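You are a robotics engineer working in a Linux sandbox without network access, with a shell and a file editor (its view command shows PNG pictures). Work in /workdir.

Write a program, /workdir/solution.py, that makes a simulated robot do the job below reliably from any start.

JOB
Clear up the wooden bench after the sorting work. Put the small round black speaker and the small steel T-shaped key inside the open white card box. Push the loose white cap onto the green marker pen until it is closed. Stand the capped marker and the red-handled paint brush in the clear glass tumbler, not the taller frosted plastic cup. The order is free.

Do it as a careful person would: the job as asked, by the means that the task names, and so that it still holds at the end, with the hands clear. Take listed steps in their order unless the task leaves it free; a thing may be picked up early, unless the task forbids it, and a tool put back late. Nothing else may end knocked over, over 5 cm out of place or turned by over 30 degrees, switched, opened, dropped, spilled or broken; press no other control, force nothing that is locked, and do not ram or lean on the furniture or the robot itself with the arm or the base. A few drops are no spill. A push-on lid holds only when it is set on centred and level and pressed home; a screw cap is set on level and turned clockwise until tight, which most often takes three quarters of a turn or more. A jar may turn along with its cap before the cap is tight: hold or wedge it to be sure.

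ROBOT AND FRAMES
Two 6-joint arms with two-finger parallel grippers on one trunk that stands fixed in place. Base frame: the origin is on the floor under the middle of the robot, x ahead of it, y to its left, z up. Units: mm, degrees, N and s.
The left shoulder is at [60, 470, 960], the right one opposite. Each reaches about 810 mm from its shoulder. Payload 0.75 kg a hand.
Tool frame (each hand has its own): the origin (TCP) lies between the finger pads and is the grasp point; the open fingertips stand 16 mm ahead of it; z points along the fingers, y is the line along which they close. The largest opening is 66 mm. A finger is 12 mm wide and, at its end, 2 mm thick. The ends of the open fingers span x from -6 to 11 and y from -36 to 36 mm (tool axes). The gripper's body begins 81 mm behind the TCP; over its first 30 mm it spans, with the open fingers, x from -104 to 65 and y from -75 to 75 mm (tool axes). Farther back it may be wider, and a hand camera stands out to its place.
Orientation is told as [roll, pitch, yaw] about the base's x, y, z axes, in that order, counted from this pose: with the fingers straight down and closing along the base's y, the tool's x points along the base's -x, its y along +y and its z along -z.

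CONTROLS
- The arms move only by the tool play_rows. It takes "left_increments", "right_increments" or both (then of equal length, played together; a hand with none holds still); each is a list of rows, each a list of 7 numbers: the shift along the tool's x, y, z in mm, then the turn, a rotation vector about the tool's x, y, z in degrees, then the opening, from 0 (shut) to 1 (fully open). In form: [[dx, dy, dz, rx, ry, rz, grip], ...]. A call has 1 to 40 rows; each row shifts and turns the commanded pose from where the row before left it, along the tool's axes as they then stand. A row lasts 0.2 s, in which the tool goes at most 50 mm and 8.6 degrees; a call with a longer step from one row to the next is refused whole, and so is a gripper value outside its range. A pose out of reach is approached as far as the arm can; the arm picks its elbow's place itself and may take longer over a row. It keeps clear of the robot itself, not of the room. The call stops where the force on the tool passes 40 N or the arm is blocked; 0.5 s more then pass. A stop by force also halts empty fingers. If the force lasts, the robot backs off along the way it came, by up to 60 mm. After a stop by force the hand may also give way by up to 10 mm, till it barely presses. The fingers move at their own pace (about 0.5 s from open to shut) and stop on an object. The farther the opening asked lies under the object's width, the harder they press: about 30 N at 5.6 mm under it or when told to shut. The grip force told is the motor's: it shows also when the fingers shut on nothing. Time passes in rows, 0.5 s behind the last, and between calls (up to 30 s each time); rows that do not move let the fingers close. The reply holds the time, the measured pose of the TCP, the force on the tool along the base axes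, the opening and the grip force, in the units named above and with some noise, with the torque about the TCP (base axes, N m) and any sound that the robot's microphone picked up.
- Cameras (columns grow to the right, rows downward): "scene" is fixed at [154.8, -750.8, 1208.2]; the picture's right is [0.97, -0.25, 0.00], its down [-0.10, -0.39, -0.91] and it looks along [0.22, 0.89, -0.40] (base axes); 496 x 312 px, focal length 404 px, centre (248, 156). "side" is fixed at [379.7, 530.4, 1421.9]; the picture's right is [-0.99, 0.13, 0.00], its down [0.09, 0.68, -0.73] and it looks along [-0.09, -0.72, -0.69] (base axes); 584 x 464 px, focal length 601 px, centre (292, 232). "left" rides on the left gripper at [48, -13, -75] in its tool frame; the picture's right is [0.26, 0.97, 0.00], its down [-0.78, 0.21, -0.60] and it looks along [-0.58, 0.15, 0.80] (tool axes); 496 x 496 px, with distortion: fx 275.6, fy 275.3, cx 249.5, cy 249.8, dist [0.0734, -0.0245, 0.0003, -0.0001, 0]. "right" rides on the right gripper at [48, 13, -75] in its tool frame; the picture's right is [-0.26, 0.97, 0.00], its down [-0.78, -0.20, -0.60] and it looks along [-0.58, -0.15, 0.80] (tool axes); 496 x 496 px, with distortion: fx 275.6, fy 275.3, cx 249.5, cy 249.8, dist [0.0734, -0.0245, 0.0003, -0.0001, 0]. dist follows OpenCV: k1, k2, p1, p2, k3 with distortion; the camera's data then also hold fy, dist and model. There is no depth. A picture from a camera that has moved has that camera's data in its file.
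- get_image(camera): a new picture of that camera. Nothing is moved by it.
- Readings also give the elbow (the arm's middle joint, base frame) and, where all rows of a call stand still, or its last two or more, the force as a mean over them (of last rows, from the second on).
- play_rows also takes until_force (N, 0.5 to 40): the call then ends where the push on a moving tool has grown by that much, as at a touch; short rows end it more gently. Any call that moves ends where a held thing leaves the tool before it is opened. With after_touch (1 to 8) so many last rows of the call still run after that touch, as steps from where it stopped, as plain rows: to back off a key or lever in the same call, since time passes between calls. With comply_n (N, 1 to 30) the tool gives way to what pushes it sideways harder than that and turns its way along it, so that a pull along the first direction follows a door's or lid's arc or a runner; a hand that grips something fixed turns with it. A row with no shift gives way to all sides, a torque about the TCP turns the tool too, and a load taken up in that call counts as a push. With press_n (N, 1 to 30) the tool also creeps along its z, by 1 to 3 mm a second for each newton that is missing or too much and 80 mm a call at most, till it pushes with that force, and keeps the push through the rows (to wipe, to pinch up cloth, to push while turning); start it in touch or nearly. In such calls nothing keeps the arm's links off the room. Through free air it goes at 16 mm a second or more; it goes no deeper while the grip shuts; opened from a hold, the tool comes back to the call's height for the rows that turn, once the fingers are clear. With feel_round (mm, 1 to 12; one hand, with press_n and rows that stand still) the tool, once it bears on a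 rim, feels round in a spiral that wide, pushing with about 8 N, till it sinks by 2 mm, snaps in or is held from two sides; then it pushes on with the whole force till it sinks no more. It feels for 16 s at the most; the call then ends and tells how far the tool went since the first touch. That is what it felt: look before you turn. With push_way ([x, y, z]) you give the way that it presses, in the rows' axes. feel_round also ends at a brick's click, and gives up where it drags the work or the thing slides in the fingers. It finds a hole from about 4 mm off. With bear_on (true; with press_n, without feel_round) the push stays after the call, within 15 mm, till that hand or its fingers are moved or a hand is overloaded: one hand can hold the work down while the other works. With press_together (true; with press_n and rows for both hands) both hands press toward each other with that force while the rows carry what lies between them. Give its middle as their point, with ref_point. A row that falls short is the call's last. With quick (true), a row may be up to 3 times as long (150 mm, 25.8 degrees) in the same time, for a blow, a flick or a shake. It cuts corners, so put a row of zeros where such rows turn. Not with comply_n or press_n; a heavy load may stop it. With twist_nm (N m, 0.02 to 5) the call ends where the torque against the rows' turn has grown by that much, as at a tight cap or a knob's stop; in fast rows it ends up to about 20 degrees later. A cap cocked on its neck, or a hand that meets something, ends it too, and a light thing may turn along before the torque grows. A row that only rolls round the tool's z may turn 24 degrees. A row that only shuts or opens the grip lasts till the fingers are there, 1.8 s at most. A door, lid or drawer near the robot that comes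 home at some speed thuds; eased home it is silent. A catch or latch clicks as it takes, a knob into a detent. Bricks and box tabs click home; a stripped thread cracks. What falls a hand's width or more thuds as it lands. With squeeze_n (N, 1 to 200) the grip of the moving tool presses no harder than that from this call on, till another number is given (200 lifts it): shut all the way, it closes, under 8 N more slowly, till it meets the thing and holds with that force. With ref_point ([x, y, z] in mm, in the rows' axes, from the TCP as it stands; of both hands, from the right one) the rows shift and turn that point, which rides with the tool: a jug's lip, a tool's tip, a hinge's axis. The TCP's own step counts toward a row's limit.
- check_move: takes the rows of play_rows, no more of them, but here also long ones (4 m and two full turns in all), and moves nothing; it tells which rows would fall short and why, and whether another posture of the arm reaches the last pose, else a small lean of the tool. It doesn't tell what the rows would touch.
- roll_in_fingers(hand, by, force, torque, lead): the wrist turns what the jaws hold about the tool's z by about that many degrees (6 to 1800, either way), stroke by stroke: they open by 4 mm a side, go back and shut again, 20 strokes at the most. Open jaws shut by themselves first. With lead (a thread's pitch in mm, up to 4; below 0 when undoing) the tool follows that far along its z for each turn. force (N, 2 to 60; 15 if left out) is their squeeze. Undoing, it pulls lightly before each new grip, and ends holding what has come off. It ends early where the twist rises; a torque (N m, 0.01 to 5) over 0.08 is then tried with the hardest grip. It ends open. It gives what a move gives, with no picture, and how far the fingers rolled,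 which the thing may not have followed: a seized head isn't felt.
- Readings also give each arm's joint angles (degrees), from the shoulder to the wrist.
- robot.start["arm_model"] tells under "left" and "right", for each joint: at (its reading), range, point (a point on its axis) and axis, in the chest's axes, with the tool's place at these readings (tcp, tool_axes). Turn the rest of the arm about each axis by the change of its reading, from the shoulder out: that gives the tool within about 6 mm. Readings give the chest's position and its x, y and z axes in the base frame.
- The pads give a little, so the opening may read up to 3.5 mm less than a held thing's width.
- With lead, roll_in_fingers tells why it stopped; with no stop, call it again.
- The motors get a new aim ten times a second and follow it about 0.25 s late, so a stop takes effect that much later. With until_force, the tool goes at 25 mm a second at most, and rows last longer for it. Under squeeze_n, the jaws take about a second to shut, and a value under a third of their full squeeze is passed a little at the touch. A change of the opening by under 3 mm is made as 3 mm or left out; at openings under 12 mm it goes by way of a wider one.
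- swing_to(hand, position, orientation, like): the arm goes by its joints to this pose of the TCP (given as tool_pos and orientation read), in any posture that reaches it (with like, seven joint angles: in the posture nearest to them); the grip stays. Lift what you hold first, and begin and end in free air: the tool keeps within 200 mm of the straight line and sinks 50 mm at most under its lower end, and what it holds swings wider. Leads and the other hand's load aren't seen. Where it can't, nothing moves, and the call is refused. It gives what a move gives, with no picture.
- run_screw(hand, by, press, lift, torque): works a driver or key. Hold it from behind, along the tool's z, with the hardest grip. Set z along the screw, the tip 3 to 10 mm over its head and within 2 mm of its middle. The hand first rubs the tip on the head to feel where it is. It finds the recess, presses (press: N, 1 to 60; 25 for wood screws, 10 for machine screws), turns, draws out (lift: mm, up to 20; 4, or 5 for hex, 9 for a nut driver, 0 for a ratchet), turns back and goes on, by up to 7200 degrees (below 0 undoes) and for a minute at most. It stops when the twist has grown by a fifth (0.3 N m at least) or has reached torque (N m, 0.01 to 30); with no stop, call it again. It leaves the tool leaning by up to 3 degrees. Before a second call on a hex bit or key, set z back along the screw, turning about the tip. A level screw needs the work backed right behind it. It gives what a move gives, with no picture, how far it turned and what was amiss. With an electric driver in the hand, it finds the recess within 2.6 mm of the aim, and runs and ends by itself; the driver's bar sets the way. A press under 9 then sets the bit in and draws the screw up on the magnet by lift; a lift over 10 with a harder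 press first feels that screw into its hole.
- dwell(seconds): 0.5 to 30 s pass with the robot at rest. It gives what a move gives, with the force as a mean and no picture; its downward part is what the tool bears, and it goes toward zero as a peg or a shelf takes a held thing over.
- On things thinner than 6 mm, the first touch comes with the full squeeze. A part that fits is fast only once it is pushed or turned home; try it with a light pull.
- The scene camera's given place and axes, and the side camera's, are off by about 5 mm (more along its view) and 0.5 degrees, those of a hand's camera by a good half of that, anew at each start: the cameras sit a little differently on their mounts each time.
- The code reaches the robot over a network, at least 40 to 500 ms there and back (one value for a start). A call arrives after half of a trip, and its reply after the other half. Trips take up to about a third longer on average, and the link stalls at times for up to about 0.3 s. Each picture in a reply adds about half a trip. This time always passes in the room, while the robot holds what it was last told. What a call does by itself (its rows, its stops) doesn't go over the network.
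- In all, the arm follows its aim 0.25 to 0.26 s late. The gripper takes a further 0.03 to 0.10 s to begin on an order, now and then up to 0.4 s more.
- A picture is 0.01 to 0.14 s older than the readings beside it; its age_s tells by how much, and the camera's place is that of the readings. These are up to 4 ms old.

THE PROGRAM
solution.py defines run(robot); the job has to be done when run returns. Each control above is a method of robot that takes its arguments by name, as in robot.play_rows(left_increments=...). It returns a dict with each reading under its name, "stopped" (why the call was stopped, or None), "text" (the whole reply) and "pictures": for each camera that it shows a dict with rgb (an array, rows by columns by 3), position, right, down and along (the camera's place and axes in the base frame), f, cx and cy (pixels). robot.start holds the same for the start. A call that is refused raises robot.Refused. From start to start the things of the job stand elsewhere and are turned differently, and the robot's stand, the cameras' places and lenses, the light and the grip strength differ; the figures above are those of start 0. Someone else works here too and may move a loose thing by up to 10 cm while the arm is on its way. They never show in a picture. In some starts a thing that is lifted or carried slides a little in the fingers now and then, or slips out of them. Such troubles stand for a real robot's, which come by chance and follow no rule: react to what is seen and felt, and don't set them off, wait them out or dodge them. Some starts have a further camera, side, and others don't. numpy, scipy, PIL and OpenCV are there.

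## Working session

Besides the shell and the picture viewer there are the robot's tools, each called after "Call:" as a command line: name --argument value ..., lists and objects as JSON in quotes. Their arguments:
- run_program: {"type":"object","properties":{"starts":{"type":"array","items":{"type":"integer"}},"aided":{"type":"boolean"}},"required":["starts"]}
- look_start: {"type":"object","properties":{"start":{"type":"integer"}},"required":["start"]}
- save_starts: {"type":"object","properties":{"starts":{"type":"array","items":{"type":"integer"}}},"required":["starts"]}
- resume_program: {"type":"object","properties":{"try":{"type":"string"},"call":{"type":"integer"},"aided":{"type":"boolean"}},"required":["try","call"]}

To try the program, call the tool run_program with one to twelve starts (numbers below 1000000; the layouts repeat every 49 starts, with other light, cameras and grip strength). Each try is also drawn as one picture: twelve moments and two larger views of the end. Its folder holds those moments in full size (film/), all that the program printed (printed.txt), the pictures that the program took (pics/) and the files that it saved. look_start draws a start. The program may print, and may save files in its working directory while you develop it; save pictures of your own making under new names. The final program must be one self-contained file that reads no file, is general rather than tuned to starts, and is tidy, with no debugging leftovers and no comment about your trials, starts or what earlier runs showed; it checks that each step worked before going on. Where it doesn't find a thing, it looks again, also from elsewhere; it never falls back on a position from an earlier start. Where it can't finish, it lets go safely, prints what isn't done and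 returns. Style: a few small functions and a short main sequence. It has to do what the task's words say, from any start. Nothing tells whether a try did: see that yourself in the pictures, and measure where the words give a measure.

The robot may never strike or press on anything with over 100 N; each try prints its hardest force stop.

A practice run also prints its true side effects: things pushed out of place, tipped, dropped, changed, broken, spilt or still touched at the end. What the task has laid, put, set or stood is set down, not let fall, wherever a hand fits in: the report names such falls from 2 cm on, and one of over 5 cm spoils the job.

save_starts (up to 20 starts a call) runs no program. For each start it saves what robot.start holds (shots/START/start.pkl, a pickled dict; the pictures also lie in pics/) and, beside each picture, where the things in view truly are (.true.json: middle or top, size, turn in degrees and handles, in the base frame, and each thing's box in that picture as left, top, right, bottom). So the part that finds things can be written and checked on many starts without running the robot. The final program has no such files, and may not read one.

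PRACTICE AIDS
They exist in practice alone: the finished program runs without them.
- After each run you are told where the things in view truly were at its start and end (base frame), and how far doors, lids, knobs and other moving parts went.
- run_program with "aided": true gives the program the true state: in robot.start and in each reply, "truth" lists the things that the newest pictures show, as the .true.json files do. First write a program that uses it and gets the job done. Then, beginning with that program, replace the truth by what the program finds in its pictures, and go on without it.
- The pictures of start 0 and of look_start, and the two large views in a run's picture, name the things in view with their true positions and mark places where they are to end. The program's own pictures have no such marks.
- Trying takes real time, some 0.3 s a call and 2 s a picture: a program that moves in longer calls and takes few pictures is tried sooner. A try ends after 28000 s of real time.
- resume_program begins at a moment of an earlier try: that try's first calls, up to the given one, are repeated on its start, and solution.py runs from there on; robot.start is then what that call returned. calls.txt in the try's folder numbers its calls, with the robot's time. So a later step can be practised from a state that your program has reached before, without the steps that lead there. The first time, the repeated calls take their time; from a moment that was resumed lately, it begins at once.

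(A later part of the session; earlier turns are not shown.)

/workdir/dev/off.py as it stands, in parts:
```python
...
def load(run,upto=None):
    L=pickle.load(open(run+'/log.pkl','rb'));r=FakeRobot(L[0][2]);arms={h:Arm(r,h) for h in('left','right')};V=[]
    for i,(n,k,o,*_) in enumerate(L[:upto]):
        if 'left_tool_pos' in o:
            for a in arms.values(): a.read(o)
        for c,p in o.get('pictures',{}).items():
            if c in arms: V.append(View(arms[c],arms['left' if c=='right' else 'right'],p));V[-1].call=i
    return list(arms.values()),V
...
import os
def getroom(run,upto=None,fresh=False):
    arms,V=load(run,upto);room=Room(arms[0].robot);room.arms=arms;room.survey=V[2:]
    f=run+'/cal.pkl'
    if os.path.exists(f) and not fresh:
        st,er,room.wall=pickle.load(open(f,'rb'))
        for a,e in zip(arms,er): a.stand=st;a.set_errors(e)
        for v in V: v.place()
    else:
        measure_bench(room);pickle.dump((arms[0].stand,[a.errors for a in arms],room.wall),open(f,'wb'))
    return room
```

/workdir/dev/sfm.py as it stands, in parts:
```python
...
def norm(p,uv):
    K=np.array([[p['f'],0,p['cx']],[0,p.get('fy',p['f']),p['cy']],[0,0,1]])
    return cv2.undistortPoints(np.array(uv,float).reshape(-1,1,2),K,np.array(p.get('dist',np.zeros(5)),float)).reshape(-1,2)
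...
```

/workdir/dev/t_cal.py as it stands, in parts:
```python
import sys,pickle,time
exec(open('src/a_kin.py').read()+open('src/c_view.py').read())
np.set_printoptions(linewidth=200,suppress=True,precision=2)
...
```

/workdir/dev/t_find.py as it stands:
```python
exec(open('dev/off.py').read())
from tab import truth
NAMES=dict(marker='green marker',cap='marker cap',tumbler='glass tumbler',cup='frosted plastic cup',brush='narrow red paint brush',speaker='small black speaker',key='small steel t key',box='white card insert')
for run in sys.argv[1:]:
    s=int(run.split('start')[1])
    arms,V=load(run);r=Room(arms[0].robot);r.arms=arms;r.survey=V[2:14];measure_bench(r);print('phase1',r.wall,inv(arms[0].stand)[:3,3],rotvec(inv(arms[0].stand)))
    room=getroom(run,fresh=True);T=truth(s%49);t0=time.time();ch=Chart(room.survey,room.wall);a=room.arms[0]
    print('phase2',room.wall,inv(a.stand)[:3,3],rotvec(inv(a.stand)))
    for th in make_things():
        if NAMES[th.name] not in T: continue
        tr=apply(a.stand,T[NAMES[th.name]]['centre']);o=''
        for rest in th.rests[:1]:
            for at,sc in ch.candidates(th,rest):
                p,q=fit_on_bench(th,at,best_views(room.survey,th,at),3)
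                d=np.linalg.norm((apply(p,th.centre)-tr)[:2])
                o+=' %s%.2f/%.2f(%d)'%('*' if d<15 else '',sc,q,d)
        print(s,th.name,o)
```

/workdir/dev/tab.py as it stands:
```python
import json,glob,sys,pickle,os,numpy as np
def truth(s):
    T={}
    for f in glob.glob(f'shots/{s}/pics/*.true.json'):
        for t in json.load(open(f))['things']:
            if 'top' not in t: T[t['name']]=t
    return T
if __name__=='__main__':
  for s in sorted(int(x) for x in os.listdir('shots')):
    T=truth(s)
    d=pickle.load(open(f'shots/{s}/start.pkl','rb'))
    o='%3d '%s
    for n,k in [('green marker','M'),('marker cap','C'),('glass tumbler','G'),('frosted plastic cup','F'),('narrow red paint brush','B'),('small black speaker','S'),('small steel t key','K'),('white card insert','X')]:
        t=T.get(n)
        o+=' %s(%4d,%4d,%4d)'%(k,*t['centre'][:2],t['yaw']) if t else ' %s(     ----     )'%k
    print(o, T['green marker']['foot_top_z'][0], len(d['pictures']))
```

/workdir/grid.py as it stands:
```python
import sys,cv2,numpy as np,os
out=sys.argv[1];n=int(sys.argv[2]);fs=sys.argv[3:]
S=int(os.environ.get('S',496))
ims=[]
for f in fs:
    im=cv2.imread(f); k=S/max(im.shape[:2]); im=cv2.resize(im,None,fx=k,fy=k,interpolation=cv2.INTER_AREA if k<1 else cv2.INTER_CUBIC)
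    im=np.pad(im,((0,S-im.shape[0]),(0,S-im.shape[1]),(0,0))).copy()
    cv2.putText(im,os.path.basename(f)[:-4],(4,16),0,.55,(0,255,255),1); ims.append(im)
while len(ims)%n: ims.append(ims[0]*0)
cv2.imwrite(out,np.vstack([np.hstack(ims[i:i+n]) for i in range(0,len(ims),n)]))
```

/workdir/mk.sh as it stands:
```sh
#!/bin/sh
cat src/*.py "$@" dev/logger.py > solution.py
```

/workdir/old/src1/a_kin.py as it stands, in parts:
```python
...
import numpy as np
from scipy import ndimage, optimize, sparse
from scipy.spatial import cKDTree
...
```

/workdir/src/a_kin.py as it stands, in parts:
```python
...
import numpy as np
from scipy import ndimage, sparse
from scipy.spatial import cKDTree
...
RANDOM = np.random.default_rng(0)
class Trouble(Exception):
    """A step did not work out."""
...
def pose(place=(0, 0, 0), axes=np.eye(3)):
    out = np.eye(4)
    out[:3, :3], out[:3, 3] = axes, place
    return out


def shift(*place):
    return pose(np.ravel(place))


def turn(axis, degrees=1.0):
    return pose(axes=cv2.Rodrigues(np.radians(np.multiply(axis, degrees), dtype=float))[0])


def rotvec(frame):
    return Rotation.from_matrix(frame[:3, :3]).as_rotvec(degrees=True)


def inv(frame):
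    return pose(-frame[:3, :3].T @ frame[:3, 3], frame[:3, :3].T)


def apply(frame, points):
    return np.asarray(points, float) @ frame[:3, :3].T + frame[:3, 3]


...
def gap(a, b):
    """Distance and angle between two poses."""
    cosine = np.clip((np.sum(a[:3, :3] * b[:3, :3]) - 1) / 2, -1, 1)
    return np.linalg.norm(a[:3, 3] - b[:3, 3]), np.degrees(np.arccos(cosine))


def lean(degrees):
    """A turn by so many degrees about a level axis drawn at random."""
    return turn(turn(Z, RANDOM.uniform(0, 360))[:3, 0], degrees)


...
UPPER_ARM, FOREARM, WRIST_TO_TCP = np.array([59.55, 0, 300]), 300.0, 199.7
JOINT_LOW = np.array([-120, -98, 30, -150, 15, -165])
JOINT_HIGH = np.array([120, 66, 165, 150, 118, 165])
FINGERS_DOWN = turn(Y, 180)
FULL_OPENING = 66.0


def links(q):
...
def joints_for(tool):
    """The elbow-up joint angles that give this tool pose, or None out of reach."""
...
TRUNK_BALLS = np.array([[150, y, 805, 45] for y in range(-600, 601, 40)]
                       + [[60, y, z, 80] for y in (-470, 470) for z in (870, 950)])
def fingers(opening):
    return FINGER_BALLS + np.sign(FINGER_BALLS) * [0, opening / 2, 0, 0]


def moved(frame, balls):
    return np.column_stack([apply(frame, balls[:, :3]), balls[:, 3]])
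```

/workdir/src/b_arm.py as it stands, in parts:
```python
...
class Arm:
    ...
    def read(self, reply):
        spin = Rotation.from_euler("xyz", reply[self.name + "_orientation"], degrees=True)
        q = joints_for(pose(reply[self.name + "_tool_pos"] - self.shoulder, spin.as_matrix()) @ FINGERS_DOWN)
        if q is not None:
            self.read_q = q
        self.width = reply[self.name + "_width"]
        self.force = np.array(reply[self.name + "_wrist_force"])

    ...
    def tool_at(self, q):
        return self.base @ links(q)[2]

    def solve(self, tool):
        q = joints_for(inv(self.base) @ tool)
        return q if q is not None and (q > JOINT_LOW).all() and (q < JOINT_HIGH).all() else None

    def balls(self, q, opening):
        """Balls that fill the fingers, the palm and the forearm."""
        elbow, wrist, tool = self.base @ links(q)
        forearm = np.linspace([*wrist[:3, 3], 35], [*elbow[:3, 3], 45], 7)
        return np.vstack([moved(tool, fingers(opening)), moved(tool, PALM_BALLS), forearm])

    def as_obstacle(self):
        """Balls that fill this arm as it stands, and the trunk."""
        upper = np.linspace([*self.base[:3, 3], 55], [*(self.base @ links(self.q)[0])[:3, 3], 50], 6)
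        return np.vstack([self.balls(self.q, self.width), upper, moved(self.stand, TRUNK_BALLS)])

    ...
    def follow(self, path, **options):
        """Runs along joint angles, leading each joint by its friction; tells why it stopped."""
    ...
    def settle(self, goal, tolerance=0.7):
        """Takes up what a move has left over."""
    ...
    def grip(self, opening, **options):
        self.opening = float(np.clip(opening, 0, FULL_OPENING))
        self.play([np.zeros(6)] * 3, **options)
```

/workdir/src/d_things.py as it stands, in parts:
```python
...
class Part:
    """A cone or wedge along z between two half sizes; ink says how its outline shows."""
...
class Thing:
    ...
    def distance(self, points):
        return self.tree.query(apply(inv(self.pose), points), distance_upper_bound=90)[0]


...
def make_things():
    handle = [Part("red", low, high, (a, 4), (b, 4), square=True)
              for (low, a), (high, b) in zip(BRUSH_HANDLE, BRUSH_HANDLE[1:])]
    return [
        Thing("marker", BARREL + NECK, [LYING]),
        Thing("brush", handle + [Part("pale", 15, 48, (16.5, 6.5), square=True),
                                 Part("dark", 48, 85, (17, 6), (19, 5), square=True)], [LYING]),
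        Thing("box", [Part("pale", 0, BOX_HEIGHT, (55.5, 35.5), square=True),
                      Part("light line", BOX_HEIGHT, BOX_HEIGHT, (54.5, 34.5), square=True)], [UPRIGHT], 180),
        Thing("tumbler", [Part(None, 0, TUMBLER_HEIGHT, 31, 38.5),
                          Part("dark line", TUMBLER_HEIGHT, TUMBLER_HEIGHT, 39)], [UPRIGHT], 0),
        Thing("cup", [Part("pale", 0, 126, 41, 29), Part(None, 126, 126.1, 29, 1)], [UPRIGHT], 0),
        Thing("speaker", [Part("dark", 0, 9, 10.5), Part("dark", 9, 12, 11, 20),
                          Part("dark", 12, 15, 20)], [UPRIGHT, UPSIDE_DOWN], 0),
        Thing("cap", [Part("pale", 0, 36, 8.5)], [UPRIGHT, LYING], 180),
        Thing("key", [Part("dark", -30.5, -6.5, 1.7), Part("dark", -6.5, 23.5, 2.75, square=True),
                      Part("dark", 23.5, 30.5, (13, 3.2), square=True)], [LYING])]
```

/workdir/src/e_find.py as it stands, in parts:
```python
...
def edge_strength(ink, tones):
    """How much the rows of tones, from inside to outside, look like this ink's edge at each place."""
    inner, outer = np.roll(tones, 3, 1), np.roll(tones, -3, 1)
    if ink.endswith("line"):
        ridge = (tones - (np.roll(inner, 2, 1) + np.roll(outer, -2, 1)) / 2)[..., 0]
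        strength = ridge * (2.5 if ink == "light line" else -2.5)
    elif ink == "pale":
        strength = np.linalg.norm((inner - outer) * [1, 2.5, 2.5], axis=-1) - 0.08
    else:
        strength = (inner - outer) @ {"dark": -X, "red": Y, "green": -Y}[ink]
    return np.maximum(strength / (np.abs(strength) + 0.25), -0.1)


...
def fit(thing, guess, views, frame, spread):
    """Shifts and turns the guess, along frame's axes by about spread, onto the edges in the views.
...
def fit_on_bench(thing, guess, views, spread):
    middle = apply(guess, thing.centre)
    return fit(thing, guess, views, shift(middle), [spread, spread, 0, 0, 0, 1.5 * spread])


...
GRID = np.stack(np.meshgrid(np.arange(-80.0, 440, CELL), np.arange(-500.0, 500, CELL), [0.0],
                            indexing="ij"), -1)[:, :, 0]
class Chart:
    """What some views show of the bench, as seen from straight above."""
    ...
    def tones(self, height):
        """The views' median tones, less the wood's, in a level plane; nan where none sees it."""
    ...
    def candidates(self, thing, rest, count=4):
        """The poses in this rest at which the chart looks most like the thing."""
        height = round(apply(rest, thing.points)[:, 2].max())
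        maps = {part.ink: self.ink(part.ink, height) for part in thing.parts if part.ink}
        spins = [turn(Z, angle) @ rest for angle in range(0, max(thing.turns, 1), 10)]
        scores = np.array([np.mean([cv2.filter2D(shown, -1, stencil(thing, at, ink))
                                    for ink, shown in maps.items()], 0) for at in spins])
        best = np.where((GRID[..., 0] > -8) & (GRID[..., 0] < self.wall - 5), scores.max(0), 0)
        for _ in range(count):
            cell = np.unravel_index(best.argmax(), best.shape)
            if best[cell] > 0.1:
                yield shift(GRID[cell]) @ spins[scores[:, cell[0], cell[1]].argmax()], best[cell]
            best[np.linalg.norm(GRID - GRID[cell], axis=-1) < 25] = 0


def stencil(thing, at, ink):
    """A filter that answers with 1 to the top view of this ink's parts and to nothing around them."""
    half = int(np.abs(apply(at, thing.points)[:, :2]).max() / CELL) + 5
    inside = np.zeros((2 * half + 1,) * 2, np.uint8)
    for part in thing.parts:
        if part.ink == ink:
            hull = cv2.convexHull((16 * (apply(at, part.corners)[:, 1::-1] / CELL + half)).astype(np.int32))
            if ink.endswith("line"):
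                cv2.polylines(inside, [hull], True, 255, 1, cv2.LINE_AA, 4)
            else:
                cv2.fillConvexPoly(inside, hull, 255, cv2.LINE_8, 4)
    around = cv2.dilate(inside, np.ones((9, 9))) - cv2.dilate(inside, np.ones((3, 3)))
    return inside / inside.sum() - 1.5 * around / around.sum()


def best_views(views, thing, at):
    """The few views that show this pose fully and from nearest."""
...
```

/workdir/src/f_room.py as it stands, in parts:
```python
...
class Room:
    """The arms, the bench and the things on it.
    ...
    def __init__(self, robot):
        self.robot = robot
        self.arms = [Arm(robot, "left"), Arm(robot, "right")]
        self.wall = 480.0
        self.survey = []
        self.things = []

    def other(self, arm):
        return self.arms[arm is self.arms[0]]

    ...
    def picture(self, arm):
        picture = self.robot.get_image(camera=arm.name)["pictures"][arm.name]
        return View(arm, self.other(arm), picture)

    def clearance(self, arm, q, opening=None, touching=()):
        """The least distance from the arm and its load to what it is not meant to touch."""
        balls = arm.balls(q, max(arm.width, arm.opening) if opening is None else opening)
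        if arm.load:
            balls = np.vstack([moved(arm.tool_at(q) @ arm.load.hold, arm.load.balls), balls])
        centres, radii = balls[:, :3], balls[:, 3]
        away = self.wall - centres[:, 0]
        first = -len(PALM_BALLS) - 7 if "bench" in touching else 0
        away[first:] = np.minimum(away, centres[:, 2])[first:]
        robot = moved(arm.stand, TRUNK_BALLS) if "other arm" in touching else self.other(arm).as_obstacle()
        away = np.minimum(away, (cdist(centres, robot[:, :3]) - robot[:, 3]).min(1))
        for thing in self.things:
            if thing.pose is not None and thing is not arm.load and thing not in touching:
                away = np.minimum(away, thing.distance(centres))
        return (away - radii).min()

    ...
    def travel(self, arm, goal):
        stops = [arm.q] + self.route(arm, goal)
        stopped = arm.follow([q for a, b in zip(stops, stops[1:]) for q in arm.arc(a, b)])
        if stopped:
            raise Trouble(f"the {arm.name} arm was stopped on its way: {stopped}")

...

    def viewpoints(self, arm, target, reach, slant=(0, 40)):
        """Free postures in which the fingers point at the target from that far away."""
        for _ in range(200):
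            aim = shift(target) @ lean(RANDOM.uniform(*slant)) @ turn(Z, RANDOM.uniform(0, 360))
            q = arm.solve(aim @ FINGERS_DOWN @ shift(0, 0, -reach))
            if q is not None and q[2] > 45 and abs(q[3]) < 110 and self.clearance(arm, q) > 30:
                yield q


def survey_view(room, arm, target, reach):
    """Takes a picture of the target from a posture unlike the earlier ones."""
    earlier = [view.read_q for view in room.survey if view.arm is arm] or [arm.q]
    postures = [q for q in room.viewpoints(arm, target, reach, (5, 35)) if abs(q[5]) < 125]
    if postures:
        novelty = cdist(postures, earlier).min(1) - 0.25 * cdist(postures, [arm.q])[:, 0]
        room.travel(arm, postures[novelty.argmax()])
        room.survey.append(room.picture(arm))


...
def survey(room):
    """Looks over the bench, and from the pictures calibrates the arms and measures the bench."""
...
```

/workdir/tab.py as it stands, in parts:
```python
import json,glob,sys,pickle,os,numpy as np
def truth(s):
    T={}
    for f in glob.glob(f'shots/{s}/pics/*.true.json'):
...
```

```bash
cd /workdir; python - <<'E'
s=open('src/e_find.py').read()
s=s.replace('''        if ink.endswith("line"):
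            light = np.nan_to_num(self.tones(height)[..., 0])
            return np.clip((light - cv2.medianBlur(light, 5)) * (5 if ink == "light line" else -5), 0, 1)
''','''        if ink.endswith("line") or ink == "steel":
            light = np.nan_to_num(self.tones(height if height > 20 else 5)[..., 0])
            thin = cv2.MORPH_TOPHAT if ink == "light line" else cv2.MORPH_BLACKHAT
            return np.clip(4 * cv2.morphologyEx(light, thin, np.ones((5, 5))), 0, 1)
''')
s=s.replace('{"dark": -X, "red": Y, "green": -Y}[ink]','{"dark": -X, "steel": -1.5 * X, "red": Y, "green": -Y}[ink]')
s=s.replace('''        scores = np.array([np.mean([cv2.filter2D(shown, -1, stencil(thing, at, ink))
                                    for ink, shown in maps.items()], 0) for at in spins])
''','''        scores = np.array([[cv2.filter2D(shown, -1, stencil(thing, at, ink)) for ink, shown in maps.items()]
                           for at in spins])
        scores = (scores.mean(1) + scores.min(1)) / 2
''')
s=s.replace('''    around = cv2.dilate(inside, np.ones((9, 9))) - cv2.dilate(inside, np.ones((3, 3)))
''','''    around = cv2.dilate(inside, np.ones((9, 9))) - cv2.dilate(inside, np.ones((3, 3)))
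''')
s=s.replace('count=4','count=6')
open('src/e_find.py','w').write(s)
s=open('src/d_things.py').read()
s=s.replace('Part("dark", -30.5, -6.5, 1.7), Part("dark", -6.5, 23.5, 2.75, square=True)','Part("steel", -30.5, -6.5, 1.7), Part("steel", -6.5, 23.5, 2.75, square=True)')
open('src/d_things.py','w').write(s)
s=open('dev/t_find.py').read()
s=s.replace("    arms,V=load(run);r=Room","    #arms,V=load(run);r=Room").replace("fresh=True","fresh=False").replace("    print('phase2'","    #print('phase2'")
s=s.replace("        if NAMES[th.name] not in T:","        if NAMES[th.name] not in T or th.name not in os.environ.get('N',th.name):")
open('dev/t_find.py','w').write(s)
E
N=key,cup,box,tumbler python dev/t_find.py runs/007_start*
```

```text
12 box  *0.36/0.52(1) 0.18/0.19(27) 0.17/0.24(24) 0.12/0.19(38)
12 tumbler  *0.80/0.78(3) 0.11/0.10(430)
12 cup  *0.35/0.34(3) 0.30/0.15(157) 0.12/0.07(209) 0.11/0.07(362) 0.10/0.09(263)
12 key  0.50/0.29(344) *0.37/0.53(6) 0.36/0.18(149) 0.36/0.31(291) 0.24/0.31(342) 0.24/0.22(100)
18 box  *0.24/0.47(0) 0.12/0.22(29) 0.12/0.16(29)
18 tumbler  *0.67/0.68(1) 0.14/0.21(437) 0.13/0.14(391) 0.10/0.11(300)
18 cup  0.26/0.10(117) 0.21/0.07(168) *0.15/0.25(1)
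18 key  0.47/0.37(479) 0.39/0.26(421) 0.26/0.15(155) 0.25/0.27(136) 0.25/0.00(124) 0.24/0.21(142)
2 box  *0.29/0.45(3) 0.14/0.20(22) 0.13/0.16(30) 0.10/0.23(426)
2 tumbler  *0.72/0.70(3)
2 cup  0.35/0.09(195) *0.27/0.29(3) 0.26/0.27(617) 0.19/0.25(609) 0.16/0.06(150) 0.13/0.13(417)
2 key  *0.58/0.55(2) 0.50/0.37(409) 0.34/0.30(354) 0.34/0.24(127) 0.26/0.36(434) 0.25/0.20(535)
24 box  *0.31/0.49(7) 0.14/0.19(34) 0.13/0.26(27) 0.12/0.20(21) 0.11/0.18(30)
24 tumbler  *0.82/0.83(6)
24 cup  0.36/0.11(158) 0.35/0.03(201) *0.24/0.32(7) 0.23/0.18(574) 0.16/0.14(584) *0.12/0.09(10)
24 key  0.44/0.35(391) *0.41/0.50(6) 0.33/0.38(338) 0.31/0.29(248) 0.28/0.28(315) 0.26/0.25(143)
44 box  *0.44/0.42(3) 0.24/0.18(30) 0.19/0.28(28) 0.19/0.16(28) 0.15/0.22(26) 0.13/0.16(39)
44 tumbler  *0.73/0.66(2) 0.28/0.37(622) 0.16/0.22(379) 0.11/0.32(621) 0.11/0.11(506)
44 cup  0.41/0.27(606) 0.37/0.09(190) 0.33/0.08(198) 0.31/0.26(602) *0.28/0.31(2) 0.16/0.31(585)
44 key  0.52/0.38(446) *0.47/0.61(1) 0.31/0.26(340) 0.30/0.28(380) 0.27/0.17(231) 0.26/0.18(171)
```

```bash
cd /workdir; python - <<'E'
s=open('src/a_kin.py').read()
s=s.replace('from scipy import ndimage, sparse','from scipy import ndimage, optimize, sparse')
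open('src/a_kin.py','w').write(s)
s=open('src/f_room.py').read()
s=s.replace("        self.things = []\n","        self.things = make_things()\n")
a=s.index('    def viewpoints');b=s.index('def survey_view')
s=s[:a]+'''    def in_sight(self, arm, q, target, touching=()):
        """Whether the hand's camera has a free line to the target in this posture."""
        line = np.linspace(apply(arm.tool_at(q), CAMERA_PLACE), target, 25)[:-1]
        robot = self.other(arm).as_obstacle() if "other arm" not in touching else moved(arm.stand, TRUNK_BALLS)
        return ((cdist(line, robot[:, :3]) > robot[:, 3] + 10).all()
                and all(thing.distance(line).min() > 15 for thing in self.standing(touching)))

    def viewpoints(self, arm, target, reach, slant, touching=()):
        """Free postures in which the fingers point at the target from about that far away."""
        postures = []
        for farther in np.linspace(0, 300, 600):
            aim = shift(target) @ lean(RANDOM.uniform(*slant) + farther / 15) @ turn(Z, RANDOM.uniform(0, 360))
            q = arm.solve(aim @ FINGERS_DOWN @ shift(0, 0, -reach - max(farther - 60, 0)))
            if (q is not None and q[2] > 45 and (np.abs(q[[3, 5]]) < 125).all()
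                    and self.clearance(arm, q) > 30 and self.in_sight(arm, q, target, touching)):
                postures.append(q)
            if len(postures) == 30:
                break
        return postures

    def standing(self, but=()):
        """The things that are known to be on the bench."""
        return [thing for thing in self.things if thing.pose is not None and thing not in but]


'''+s[b:]
s=s.replace('''        for thing in self.things:
            if thing.pose is not None and thing is not arm.load and thing not in touching:
                away = np.minimum(away, thing.distance(centres))
''','''        for thing in self.standing(touching):
            away = np.minimum(away, thing.distance(centres))
''')
s=s.replace('''    postures = [q for q in room.viewpoints(arm, target, reach, (5, 35)) if abs(q[5]) < 125]
''','''    postures = room.viewpoints(arm, target, reach, (5, 30))
''')
open('src/f_room.py','w').write(s)
s=open('src/a_kin.py').read()
s=s.replace("FULL_OPENING = 66.0\n","FULL_OPENING = 66.0\nCAMERA_PLACE = np.array([48, 0, -75])\n")
open('src/a_kin.py','w').write(s)
s=open('src/e_find.py').read()
s=s.replace("(GRID[..., 0] < self.wall - 5), scores","(GRID[..., 0] < self.wall - 5) & (np.abs(GRID[..., 1]) < 440), scores")
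open('src/e_find.py','w').write(s)
E
cat > src/g_pick.py <<'E'
# ---------------------------------------------------------------- finding things

def identify(room, thing, chart):
    """Puts the thing where it fits the chart best; tells whether it fits anywhere."""
    found = []
    for rest in thing.rests:
        for guess, likeness in chart.candidates(thing, rest):
            at, support = fit_on_bench(thing, guess, best_views(chart.views, thing, guess), 3)
            points = apply(at, thing.balls[:, :3])
            apart = all(np.mean(other.distance(points) < 6) < 0.25 for other in room.standing([thing]))
            if apart and support > (0.2 if thing.name == "cup" else 0.38):
                found.append((likeness * support ** 2, at))
    if found:
        thing.pose = max(found, key=lambda pair: pair[0])[1]
    return bool(found)


# ---------------------------------------------------------------- planning

def cheapest(cost, bounds, what):
    """The values within the bounds at which the cost is least."""
    found = optimize.differential_evolution(cost, bounds, strategy="randtobest1bin", popsize=14, maxiter=22,
                                            tol=0, polish=False, seed=RANDOM)
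    print(what, found.x, found.fun)
    if found.fun > 100:
        raise Trouble(f"no way to {what}")
    return found.x


def strain(room, arm, tool, margin, **options):
    """A cost for this tool pose: near 0 if it is easy and free, over 100 if it cannot be taken."""
    q = joints_for(inv(arm.base) @ tool)
    if q is None:
        return 1500 + np.linalg.norm(apply(tool, -WRIST_TO_TCP * Z) - arm.base[:3, 3])
    excess = np.maximum(JOINT_LOW - q, q - JOINT_HIGH)
    spare = room.clearance(arm, q, **options) - margin
    fault = max(-spare, 0) + np.maximum(excess, 0).sum()
    unease = np.maximum(excess + [0, 10, 30, 60, 20, 45], 0) @ [0, 0.1, 0.15, 0.03, 0.1, 0.03]
    return 100 * (fault > 0) + 5 * fault + unease + 0.5 * max(10 - spare, 0)


# ---------------------------------------------------------------- picking up

HOVER = 75
GRIPS = {  # place along the thing's z, width there, tilt toward its z, most sideways lean
    "key": (8, 5.5, 0, 4), "speaker": (13.5, 40, 0, 4), "brush": (-52, 20, 38, 4),
    "marker": (-14, 17, 0, 15), "cap": (24, 17, 0, 6)}


def grip_pose(thing, heading, tilt, sideways):
    """A tool pose from which the fingers close on the thing; a lying one sets the heading."""
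    axis = thing.pose[:3, 2]
    if abs(axis[2]) < 0.7:
        heading = np.degrees(np.arctan2(axis[1], axis[0])) + 180 * (heading % 360 > 180)
    tool = (shift(apply(thing.pose, GRIPS[thing.name][0] * Z)) @ turn(Z, heading) @ turn(X, sideways)
            @ turn(Y, tilt) @ FINGERS_DOWN @ shift(-1, 0, -1))
    tips = moved(tool, fingers(GRIPS[thing.name][1] + 12))
    sunk = max(0, (0.3 if thing.name == "key" else 1.5) - (tips[:, 2] - tips[:, 3]).min())
    return tool @ shift(0, 0, sunk / tool[2, 2])


def plan_grip(room, arm, thing):
    _, width, wanted, most = GRIPS[thing.name]
    opening = min(width + 24, FULL_OPENING)

    def cost(values):
        tool = grip_pose(thing, *values)
        along = np.degrees(np.arcsin(np.clip(tool[:3, 2] @ thing.pose[:3, 2], -1, 1)))
        slant = abs(along - wanted) if wanted else abs(values[1])
        return (strain(room, arm, tool, 4, opening=opening, touching=("bench", "other arm", thing))
                + strain(room, arm, tool @ shift(0, 0, -25), 4, opening=opening, touching=("other arm", thing))
                + strain(room, arm, tool @ shift(0, 0, -HOVER), 10, opening=FULL_OPENING, touching=("other arm",))
                + (0.5 if wanted else 0.2) * slant + 0.3 * abs(values[2]))

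    return cheapest(cost, [(0, 360), (-42, 42), (-most, most)], f"take the {thing.name}"), opening


def glide(arm, goal, speed, **options):
    """Moves the tool straight to the goal."""
    path = arm.line(arm.tool, goal, speed)
    stopped = arm.follow(path, **options) if path else "out of reach"
    if stopped:
        raise Trouble(f"the {arm.name} hand was stopped: {stopped}")


def pick(room, arm, thing):
    values, opening = plan_grip(room, arm, thing)
    arm.opening = FULL_OPENING
    room.travel(arm, arm.solve(grip_pose(thing, *values) @ shift(0, 0, -HOVER)))
    view = room.picture(arm)
    at, support = fit_on_bench(thing, thing.pose, [view], 3)
    print("look", thing.name, support, gap(at, thing.pose))
    thing.pose = at
    tool = grip_pose(thing, *values)
    arm.opening = opening
    glide(arm, tool @ shift(0, 0, -8), 15)
    print("near", gap(arm.tool, tool @ shift(0, 0, -8)))
    glide(arm, tool, 4)
    arm.settle(tool, 1)
    print("at", (inv(tool) @ arm.tool)[:3, 3], arm.force)
    room.picture(arm)
    arm.grip(0, squeeze_n=200)
    print("width", arm.width, (inv(tool) @ arm.tool)[:3, 3], arm.force)
    thing.hold = inv(arm.tool) @ thing.pose
    thing.hold = shift(0, -apply(thing.hold, GRIPS[thing.name][0] * Z)[1], 0) @ thing.hold
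    arm.load, thing.pose = thing, None
    glide(arm, shift(0, 0, 25) @ arm.tool @ shift(0, 0, -25), 12)
    print("lifted", arm.width)


# ---------------------------------------------------------------- two hands together

def plan_meeting(room, arm, other, relation, way_in):
    """Tool poses at which the other hand meets what this one holds, turned about its axis at will."""
    thing = arm.load

    def tools(values):
        at = shift(values[:3]) @ turn(Z, values[3]) @ turn(Y, values[4]) @ turn(Z, values[5])
        return at @ inv(thing.hold), at @ turn(Z, values[6]) @ relation

    def cost(values):
        first, second = tools(values)
        total = (strain(room, arm, first, 25, touching=("other arm",))
                 + strain(room, other, second, 25, touching=("other arm",))
                 + strain(room, other, second @ way_in, 25, touching=("other arm",)))
        if total < 1500:
            mine, theirs = (hand.balls(joints_for(inv(hand.base) @ tool), 30)
                            for hand, tool in ((arm, first), (other, second)))
            total += 10 * max(0, 15 - (cdist(mine[:, :3], theirs[:, :3]) - mine[:, 3:] - theirs[:, 3]).min())
        return total + 15 * abs(first[:3, 1] @ second[:3, 1]) + 0.05 * values[2] + 0.05 * abs(values[0] - 100)

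    bounds = [(-50, room.wall - 100), (-300, 300), (60, 260), (-180, 180), (20, 130), (-180, 180), (-180, 180)]
    return tools(cheapest(cost, bounds, "bring the hands together"))


E
cat > dev/exp5.py <<'E'
def run(robot):
    import time
    room=Room(robot);survey(room)
    chart=Chart(room.survey,room.wall)
    for th in room.things: print(th.name,identify(room,th,chart),th.middle)
    T={t.name:t for t in room.things};L,R=room.arms
    pick(room,L,T['cap']);room.picture(L)
    pick(room,R,T['marker']);room.picture(R)
    cap,mk=T['cap'],T['marker'];t=time.process_time()
    way=cap.hold@shift(0,0,40)@inv(cap.hold)
    a,b=plan_meeting(room,R,L,CAP_SEAT@inv(cap.hold),way);print(time.process_time()-t,R.solve(a),L.solve(b))
    room.travel(R,R.solve(a));room.travel(L,L.solve(b@way))
    vs=[room.picture(L),room.picture(R)]
    for h in (L,R):
        at,q=fit(h.load,h.tool@h.load.hold,vs,h.tool,[2,.5,2,.5,3,.5]);d=inv(h.tool)@at@inv(h.load.hold)
        print(h.load.name,q,d[:3,3],rotvec(d))
    _pk.dump({k:(t.pose,t.hold) for k,t in T.items()},open('things.pkl','wb'))
    _pk.dump((L.stand,[a.errors for a in room.arms],room.wall),open('cal.pkl','wb'))
    seat=R.tool@mk.hold@CAP_SEAT;b=b@inv(a@mk.hold@CAP_SEAT)@seat if 0 else seat@inv(a@mk.hold@CAP_SEAT)@b
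    for g in (24,16,10,5,2,0,-3,-6,-10,-15):
        goal=b@cap.hold@shift(0,0,g)@inv(cap.hold)
        s=L.follow(L.line(L.tool,goal,4))
        if g>12: L.settle(goal)
        rel=inv(R.tool@mk.hold@CAP_SEAT)@L.tool@cap.hold
        print(g,s,rel[:3,3],L.force,R.force,L.width,R.width)
        room.picture(L)
        if s: break
    room.picture(R)
E
./mk.sh dev/exp5.py
```

```text
(no output)
```

Call:
run_program --starts '[2]'

```text
start 2: the program crashed; ended at 238 s after 79 calls; force stops 1, the hardest at 40 N; side effects: green marker/cap is still touched; picture: runs/008_start2/film.png
truly, at the start (base frame, mm): small black speaker middle [425.0, -202.0, 742.0], turned -122.0 degrees; white card insert top [612.0, -65.0, 736.0], turned 30.0 degrees; small steel t key middle [476.0, -84.0, 738.0], turned -178.0 degrees; green marker middle [395.0, -25.0, 743.0], turned 0.0 degrees; glass tumbler middle [550.0, 130.0, 780.0], turned -90.0 degrees; narrow red paint brush middle [475.0, 170.0, 741.0], turned 110.0 degrees; marker cap middle [395.0, 102.0, 752.0], turned -90.0 degrees; frosted plastic cup middle [638.0, 110.0, 797.0], turned -90.0 degrees; black three-way socket wrench middle [565.0, 285.0, 742.0], turned -90.0 degrees; pale grey light switch middle [477.0, -302.0, 740.0], turned -73.0 degrees; black webbing strap middle [466.0, -338.0, 743.0], its own corners [[464.0, -465.0, 735.0], [456.0, -305.0, 747.0], [437.0, -282.0, 741.0], [434.0, -458.0, 735.0]], 88% lying open; white card insert middle [612.0, -65.0, 763.0], turned 30.0 degrees
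truly, at the end (base frame, mm): small black speaker middle [425.0, -202.0, 742.0], turned -122.0 degrees; white card insert top [612.0, -65.0, 736.0], turned 30.0 degrees; small steel t key middle [476.0, -84.0, 738.0], turned -178.0 degrees; green marker middle [395.0, -25.0, 743.0], turned 0.0 degrees; glass tumbler middle [550.0, 130.0, 780.0], turned -90.0 degrees; narrow red paint brush middle [475.0, 170.0, 741.0], turned 110.0 degrees; marker cap middle [396.0, 120.0, 787.0], turned -88.0 degrees; white card insert middle [612.0, -65.0, 763.0], turned 30.0 degrees; frosted plastic cup middle [638.0, 110.0, 797.0], turned -90.0 degrees; black trim bar middle [620.0, -170.0, 741.0], turned 0.0 degrees; black three-way socket wrench middle [565.0, 285.0, 742.0], turned -90.0 degrees; pale grey light switch middle [477.0, -302.0, 740.0], turned -73.0 degrees; red perfume bottle middle [621.0, -271.0, 749.0], turned 35.0 degrees; black webbing strap middle [466.0, -338.0, 743.0], its own corners [[464.0, -465.0, 735.0], [456.0, -305.0, 747.0], [437.0, -282.0, 741.0], [434.0, -458.0, 735.0]], 88% lying open; perfume bottle sprayer middle [662.0, -242.0, 749.0], slid to -0.0 (shut 0.0, open 2.0); blue bottle opener middle [596.0, -343.0, 736.0], turned -150.0 degrees
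truly, parts that move: perfume bottle sprayer slides from 0 (shut) to 2 (open) mm: -0 at the start, -0 to -0 on the way, -0 at the end
marker True [ 10.65 -17.41   8.5 ]
brush True [ 91.82 178.54   6.5 ]
box True [226.6  -55.48  29.  ]
tumbler True [165.57 138.27  46.  ]
cup True [252.98 118.22  63.05]
speaker True [  40.43 -193.66    7.5 ]
cap True [ 10.78 110.22  18.  ]
key True [ 91.28 -76.53   3.2 ]
take the cap [307.48  -0.    -0.01] 0.002407829519630966
look cap 0.582171307078902 (np.float64(0.20735719809597453), np.float64(0.49340622584623045))
near (np.float64(3.056345734788398), np.float64(0.3662178890661602))
at [ 0.68  0.53 -0.44] [-0.9  0.8 -3.9]
width 15.7 [ 0.08  0.98 -1.08] [-5.8  5.8 -0.8]
lifted 15.7
take the marker [61.58 -0.   -0.  ] 0.0012848985917589205
look marker 0.6392552981292201 (np.float64(1.3661483296279224), np.float64(0.005082462384707499))
Traceback (most recent call last):
  File "solution.py", line 995, in run
    try: _run(r)
         ~~~~^^^
  File "solution.py", line 962, in run
    pick(room,R,T['marker']);room.picture(R)
    ~~~~^^^^^^^^^^^^^^^^^^^^
  File "solution.py", line 915, in pick
    glide(arm, tool @ shift(0, 0, -8), 15)
    ~~~~~^^^^^^^^^^^^^^^^^^^^^^^^^^^^^^^^^
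  File "solution.py", line 902, in glide
    raise Trouble(f"the {arm.name} hand was stopped: {stopped}")
<run_path>.Trouble: the right hand was stopped: stopped in row 10 (right hand): the force on the tool passed its limit at 40 N (the readings are from after the stop) (hand on the other arm); the commanded pose is now the measured one
```

Call:
run_program --starts '[2]'

```text
start 2: the program ran to its end; ended at 302 s after 128 calls; force stops 0; side effects: green marker is still touched; green marker/cap is still touched; green marker does not stay where it was left; green marker/cap does not stay where it was left; picture: runs/009_start2/film.png
truly, at the start (base frame, mm): small black speaker middle [425.0, -202.0, 742.0], turned -122.0 degrees; white card insert top [612.0, -65.0, 736.0], turned 30.0 degrees; small steel t key middle [476.0, -84.0, 738.0], turned -178.0 degrees; green marker middle [395.0, -25.0, 743.0], turned 0.0 degrees; glass tumbler middle [550.0, 130.0, 780.0], turned -90.0 degrees; narrow red paint brush middle [475.0, 170.0, 741.0], turned 110.0 degrees; marker cap middle [395.0, 102.0, 752.0], turned -90.0 degrees; frosted plastic cup middle [638.0, 110.0, 797.0], turned -90.0 degrees; black three-way socket wrench middle [565.0, 285.0, 742.0], turned -90.0 degrees; pale grey light switch middle [477.0, -302.0, 740.0], turned -73.0 degrees; black webbing strap middle [466.0, -338.0, 743.0], its own corners [[464.0, -465.0, 735.0], [456.0, -305.0, 747.0], [437.0, -282.0, 741.0], [434.0, -458.0, 735.0]], 88% lying open; white card insert middle [612.0, -65.0, 763.0], turned 30.0 degrees
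truly, at the end (base frame, mm): small black speaker middle [425.0, -202.0, 742.0], turned -122.0 degrees; white card insert top [612.0, -65.0, 736.0], turned 30.0 degrees; small steel t key middle [476.0, -84.0, 738.0], turned -178.0 degrees; green marker middle [479.0, 67.0, 818.0], turned 16.0 degrees; glass tumbler middle [550.0, 130.0, 780.0], turned -90.0 degrees; narrow red paint brush middle [475.0, 170.0, 741.0], turned 110.0 degrees; marker cap middle [483.0, 106.0, 871.0], turned -17.0 degrees; frosted plastic cup middle [638.0, 110.0, 797.0], turned -90.0 degrees; white card insert middle [612.0, -65.0, 763.0], turned 30.0 degrees; black three-way socket wrench middle [565.0, 285.0, 742.0], turned -90.0 degrees; black trim bar middle [620.0, -170.0, 741.0], turned 0.0 degrees; pale grey light switch middle [477.0, -302.0, 740.0], turned -73.0 degrees; red perfume bottle middle [621.0, -271.0, 749.0], turned 35.0 degrees; black webbing strap middle [466.0, -338.0, 743.0], its own corners [[464.0, -465.0, 735.0], [456.0, -305.0, 747.0], [437.0, -282.0, 741.0], [434.0, -458.0, 735.0]], 88% lying open; blue bottle opener middle [596.0, -343.0, 736.0], turned -150.0 degrees
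truly, parts that move: perfume bottle sprayer slides from 0 (shut) to 2 (open) mm: -0 at the start, -0 to -0 on the way, -0 at the end
take the cap [224.56   0.    -0.  ] 0.0011682256533328771
look cap 0.6017550458048576 (np.float64(0.05404557768576753), np.float64(0.5253183771779303))
near (np.float64(1.763861155614799), np.float64(0.2306168471118658))
at [-0.67  1.27 -0.29] [ 5.8 -7.5 -7.5]
width 15.7 [-0.81  2.75 -1.15] [ 15.  -14.3  -1.6]
lifted 15.7
take the marker [14.97  0.   -0.  ] 0.0013925288907706392
look marker 0.6393424587461402 (np.float64(1.3625763571537346), np.float64(0.23855188618892076))
near (np.float64(2.980257503773725), np.float64(0.41376260502380596))
at [-0.1   0.19  0.65] [-3.9 -4.  -7.2]
width 15.4 [-0.59 -0.52 -0.35] [-3.4 -3.2 -1.2]
lifted 15.4
bring the hands together [ 88.65  82.88  99.78  79.14  42.87  42.89 -26.58] 6.060462562066787
3.4770251849999987 [ 62.57  53.37  70.17 -90.56  34.04  76.39] [-25.78  36.61  80.75 -49.12  59.54  58.09]
cap 0.47783409471971855 [-0.88  0.43  0.95] [-0.43 -0.14 -0.39]
marker 0.44778279686031325 [-0.39 -0.02  2.26] [ 0.53 -2.48 -0.62]
24 None [-0.37 -0.28 24.2 ] [-18.7   8.4  -0.1] [0.3 1.5 3.5] 15.7 15.4
16 None [ 0.2   1.31 14.99] [-3.2  0.4 -8.3] [0.3 1.5 3.5] 15.7 15.4
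10 None [-3.33 -0.64 14.47] [-12.2   6.8   2.4] [0.3 1.5 3.5] 15.7 15.4
5 None [-4.63 -1.63  8.78] [-0.1  4.9  5.7] [0.3 1.5 3.5] 15.7 15.4
2 None [-3.33 -2.2   7.47] [7.6 2.  9.2] [0.3 1.5 3.5] 15.7 15.4
0 None [-0.63 -2.68  3.32] [-14.7  13.5   4.6] [0.3 1.5 3.5] 15.7 15.4
-3 None [-1.88 -3.85  0.55] [-0.2  9.9  7.8] [0.3 1.5 3.5] 15.7 15.4
-6 None [-1.24 -1.23 -3.61] [-1.8 11.5  9.2] [0.3 1.5 3.5] 15.7 15.4
-10 None [-1.26 -3.49 -8.19] [-3.9 15.  11.6] [0.3 1.5 3.5] 15.7 15.4
-15 None [ -2.39  -1.96 -11.84] [-7.1 16.7 10.4] [0.3 1.5 3.5] 15.7 15.4
```

```bash
cd /workdir; ls runs/009_start2/pics/*.png | tail -19 | tr '\n' ' '; S=380 python grid.py v/a.png 4 $(ls runs/009_start2/pics/*.png | tail -19 | sed -n '2p;3p;5p;6p;7p;8p;9p;11p;13p;15p;18p;19p'); python - <<'E'
import pickle
L=pickle.load(open('runs/009_start2/log.pkl','rb'))
for n,k,o in L[-22:]:
    if n=='play_rows': print(o.get('sound'),[x for x in o.keys() if 'left' not in x and 'right' not in x],o['right_tool_pos'])
print(L[-3][2]['text'])
E
```

```text
runs/009_start2/pics/092_left.png runs/009_start2/pics/101_left.png runs/009_start2/pics/105_left.png runs/009_start2/pics/109_right.png runs/009_start2/pics/118_right.png runs/009_start2/pics/122_right.png runs/009_start2/pics/126_left.png runs/009_start2/pics/127_right.png runs/009_start2/pics/130_left.png runs/009_start2/pics/138_left.png runs/009_start2/pics/140_left.png runs/009_start2/pics/143_left.png runs/009_start2/pics/145_left.png runs/009_start2/pics/147_left.png runs/009_start2/pics/149_left.png runs/009_start2/pics/151_left.png runs/009_start2/pics/153_left.png runs/009_start2/pics/155_left.png runs/009_start2/pics/156_right.png None ['stopped', 'text', 'clock', 'chest position', 'chest axes', 'pictures'] [470.9, 61.2, 828.4]
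None ['stopped', 'text', 'clock', 'chest position', 'chest axes', 'pictures'] [470.8, 61.2, 828.2]
None ['stopped', 'text', 'clock', 'chest position', 'chest axes', 'pictures'] [470.8, 61.2, 828.0]
None ['stopped', 'text', 'clock', 'chest position', 'chest axes', 'pictures'] [470.8, 61.0, 828.0]
None ['stopped', 'text', 'clock', 'chest position', 'chest axes', 'pictures'] [471.9, 60.2, 827.6]
None ['stopped', 'text', 'clock', 'chest position', 'chest axes', 'pictures'] [473.5, 58.7, 827.0]
None ['stopped', 'text', 'clock', 'chest position', 'chest axes', 'pictures'] [473.2, 58.2, 825.3]
None ['stopped', 'text', 'clock', 'chest position', 'chest axes', 'pictures'] [472.0, 57.3, 821.3]
None ['stopped', 'text', 'clock', 'chest position', 'chest axes', 'pictures'] [473.3, 55.2, 819.2]
None ['stopped', 'text', 'clock', 'chest position', 'chest axes', 'pictures'] [473.6, 53.4, 816.0]
None ['stopped', 'text', 'clock', 'chest position', 'chest axes', 'pictures'] [474.5, 50.7, 811.7]
None ['stopped', 'text', 'clock', 'chest position', 'chest axes', 'pictures'] [475.3, 48.4, 809.1]
clock: 301.1
left_tool_pos: [492.3, 112.5, 883.4]
left_orientation: [-33.7, -31.2, -43.7]
left_wrist_force: [-7.1, 16.7, 10.4]
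left_torque: [0.24, -0.22, 0.13]
left_width: 15.7
left_gripper_force: 32.6
left_joint angles: [26.0, 37.5, 0.0, 79.5, 51.5, 57.4, -54.4]
left_elbow: [266.9, 369.1, 1162.1]
right_tool_pos: [475.3, 48.4, 809.1]
right_orientation: [-40.9, -48.7, 69.8]
right_wrist_force: [-2.3, -9.4, -3.7]
right_torque: [0.08, 0.1, 0.37]
right_width: 15.4
right_gripper_force: 32.9
right_joint angles: [61.0, 54.8, 0.0, 71.0, -88.1, 34.0, 80.6]
right_elbow: [196.0, -225.9, 1084.2]
left joints allow a turn about the tool's z of: [120.0, -230.0]
chest position: [0.0, 0.1, 960.0]
chest axes: [[1.0, 0.0, 0.0], [0.0, 1.0, 0.0], [0.0, 0.0, 1.0]]
```

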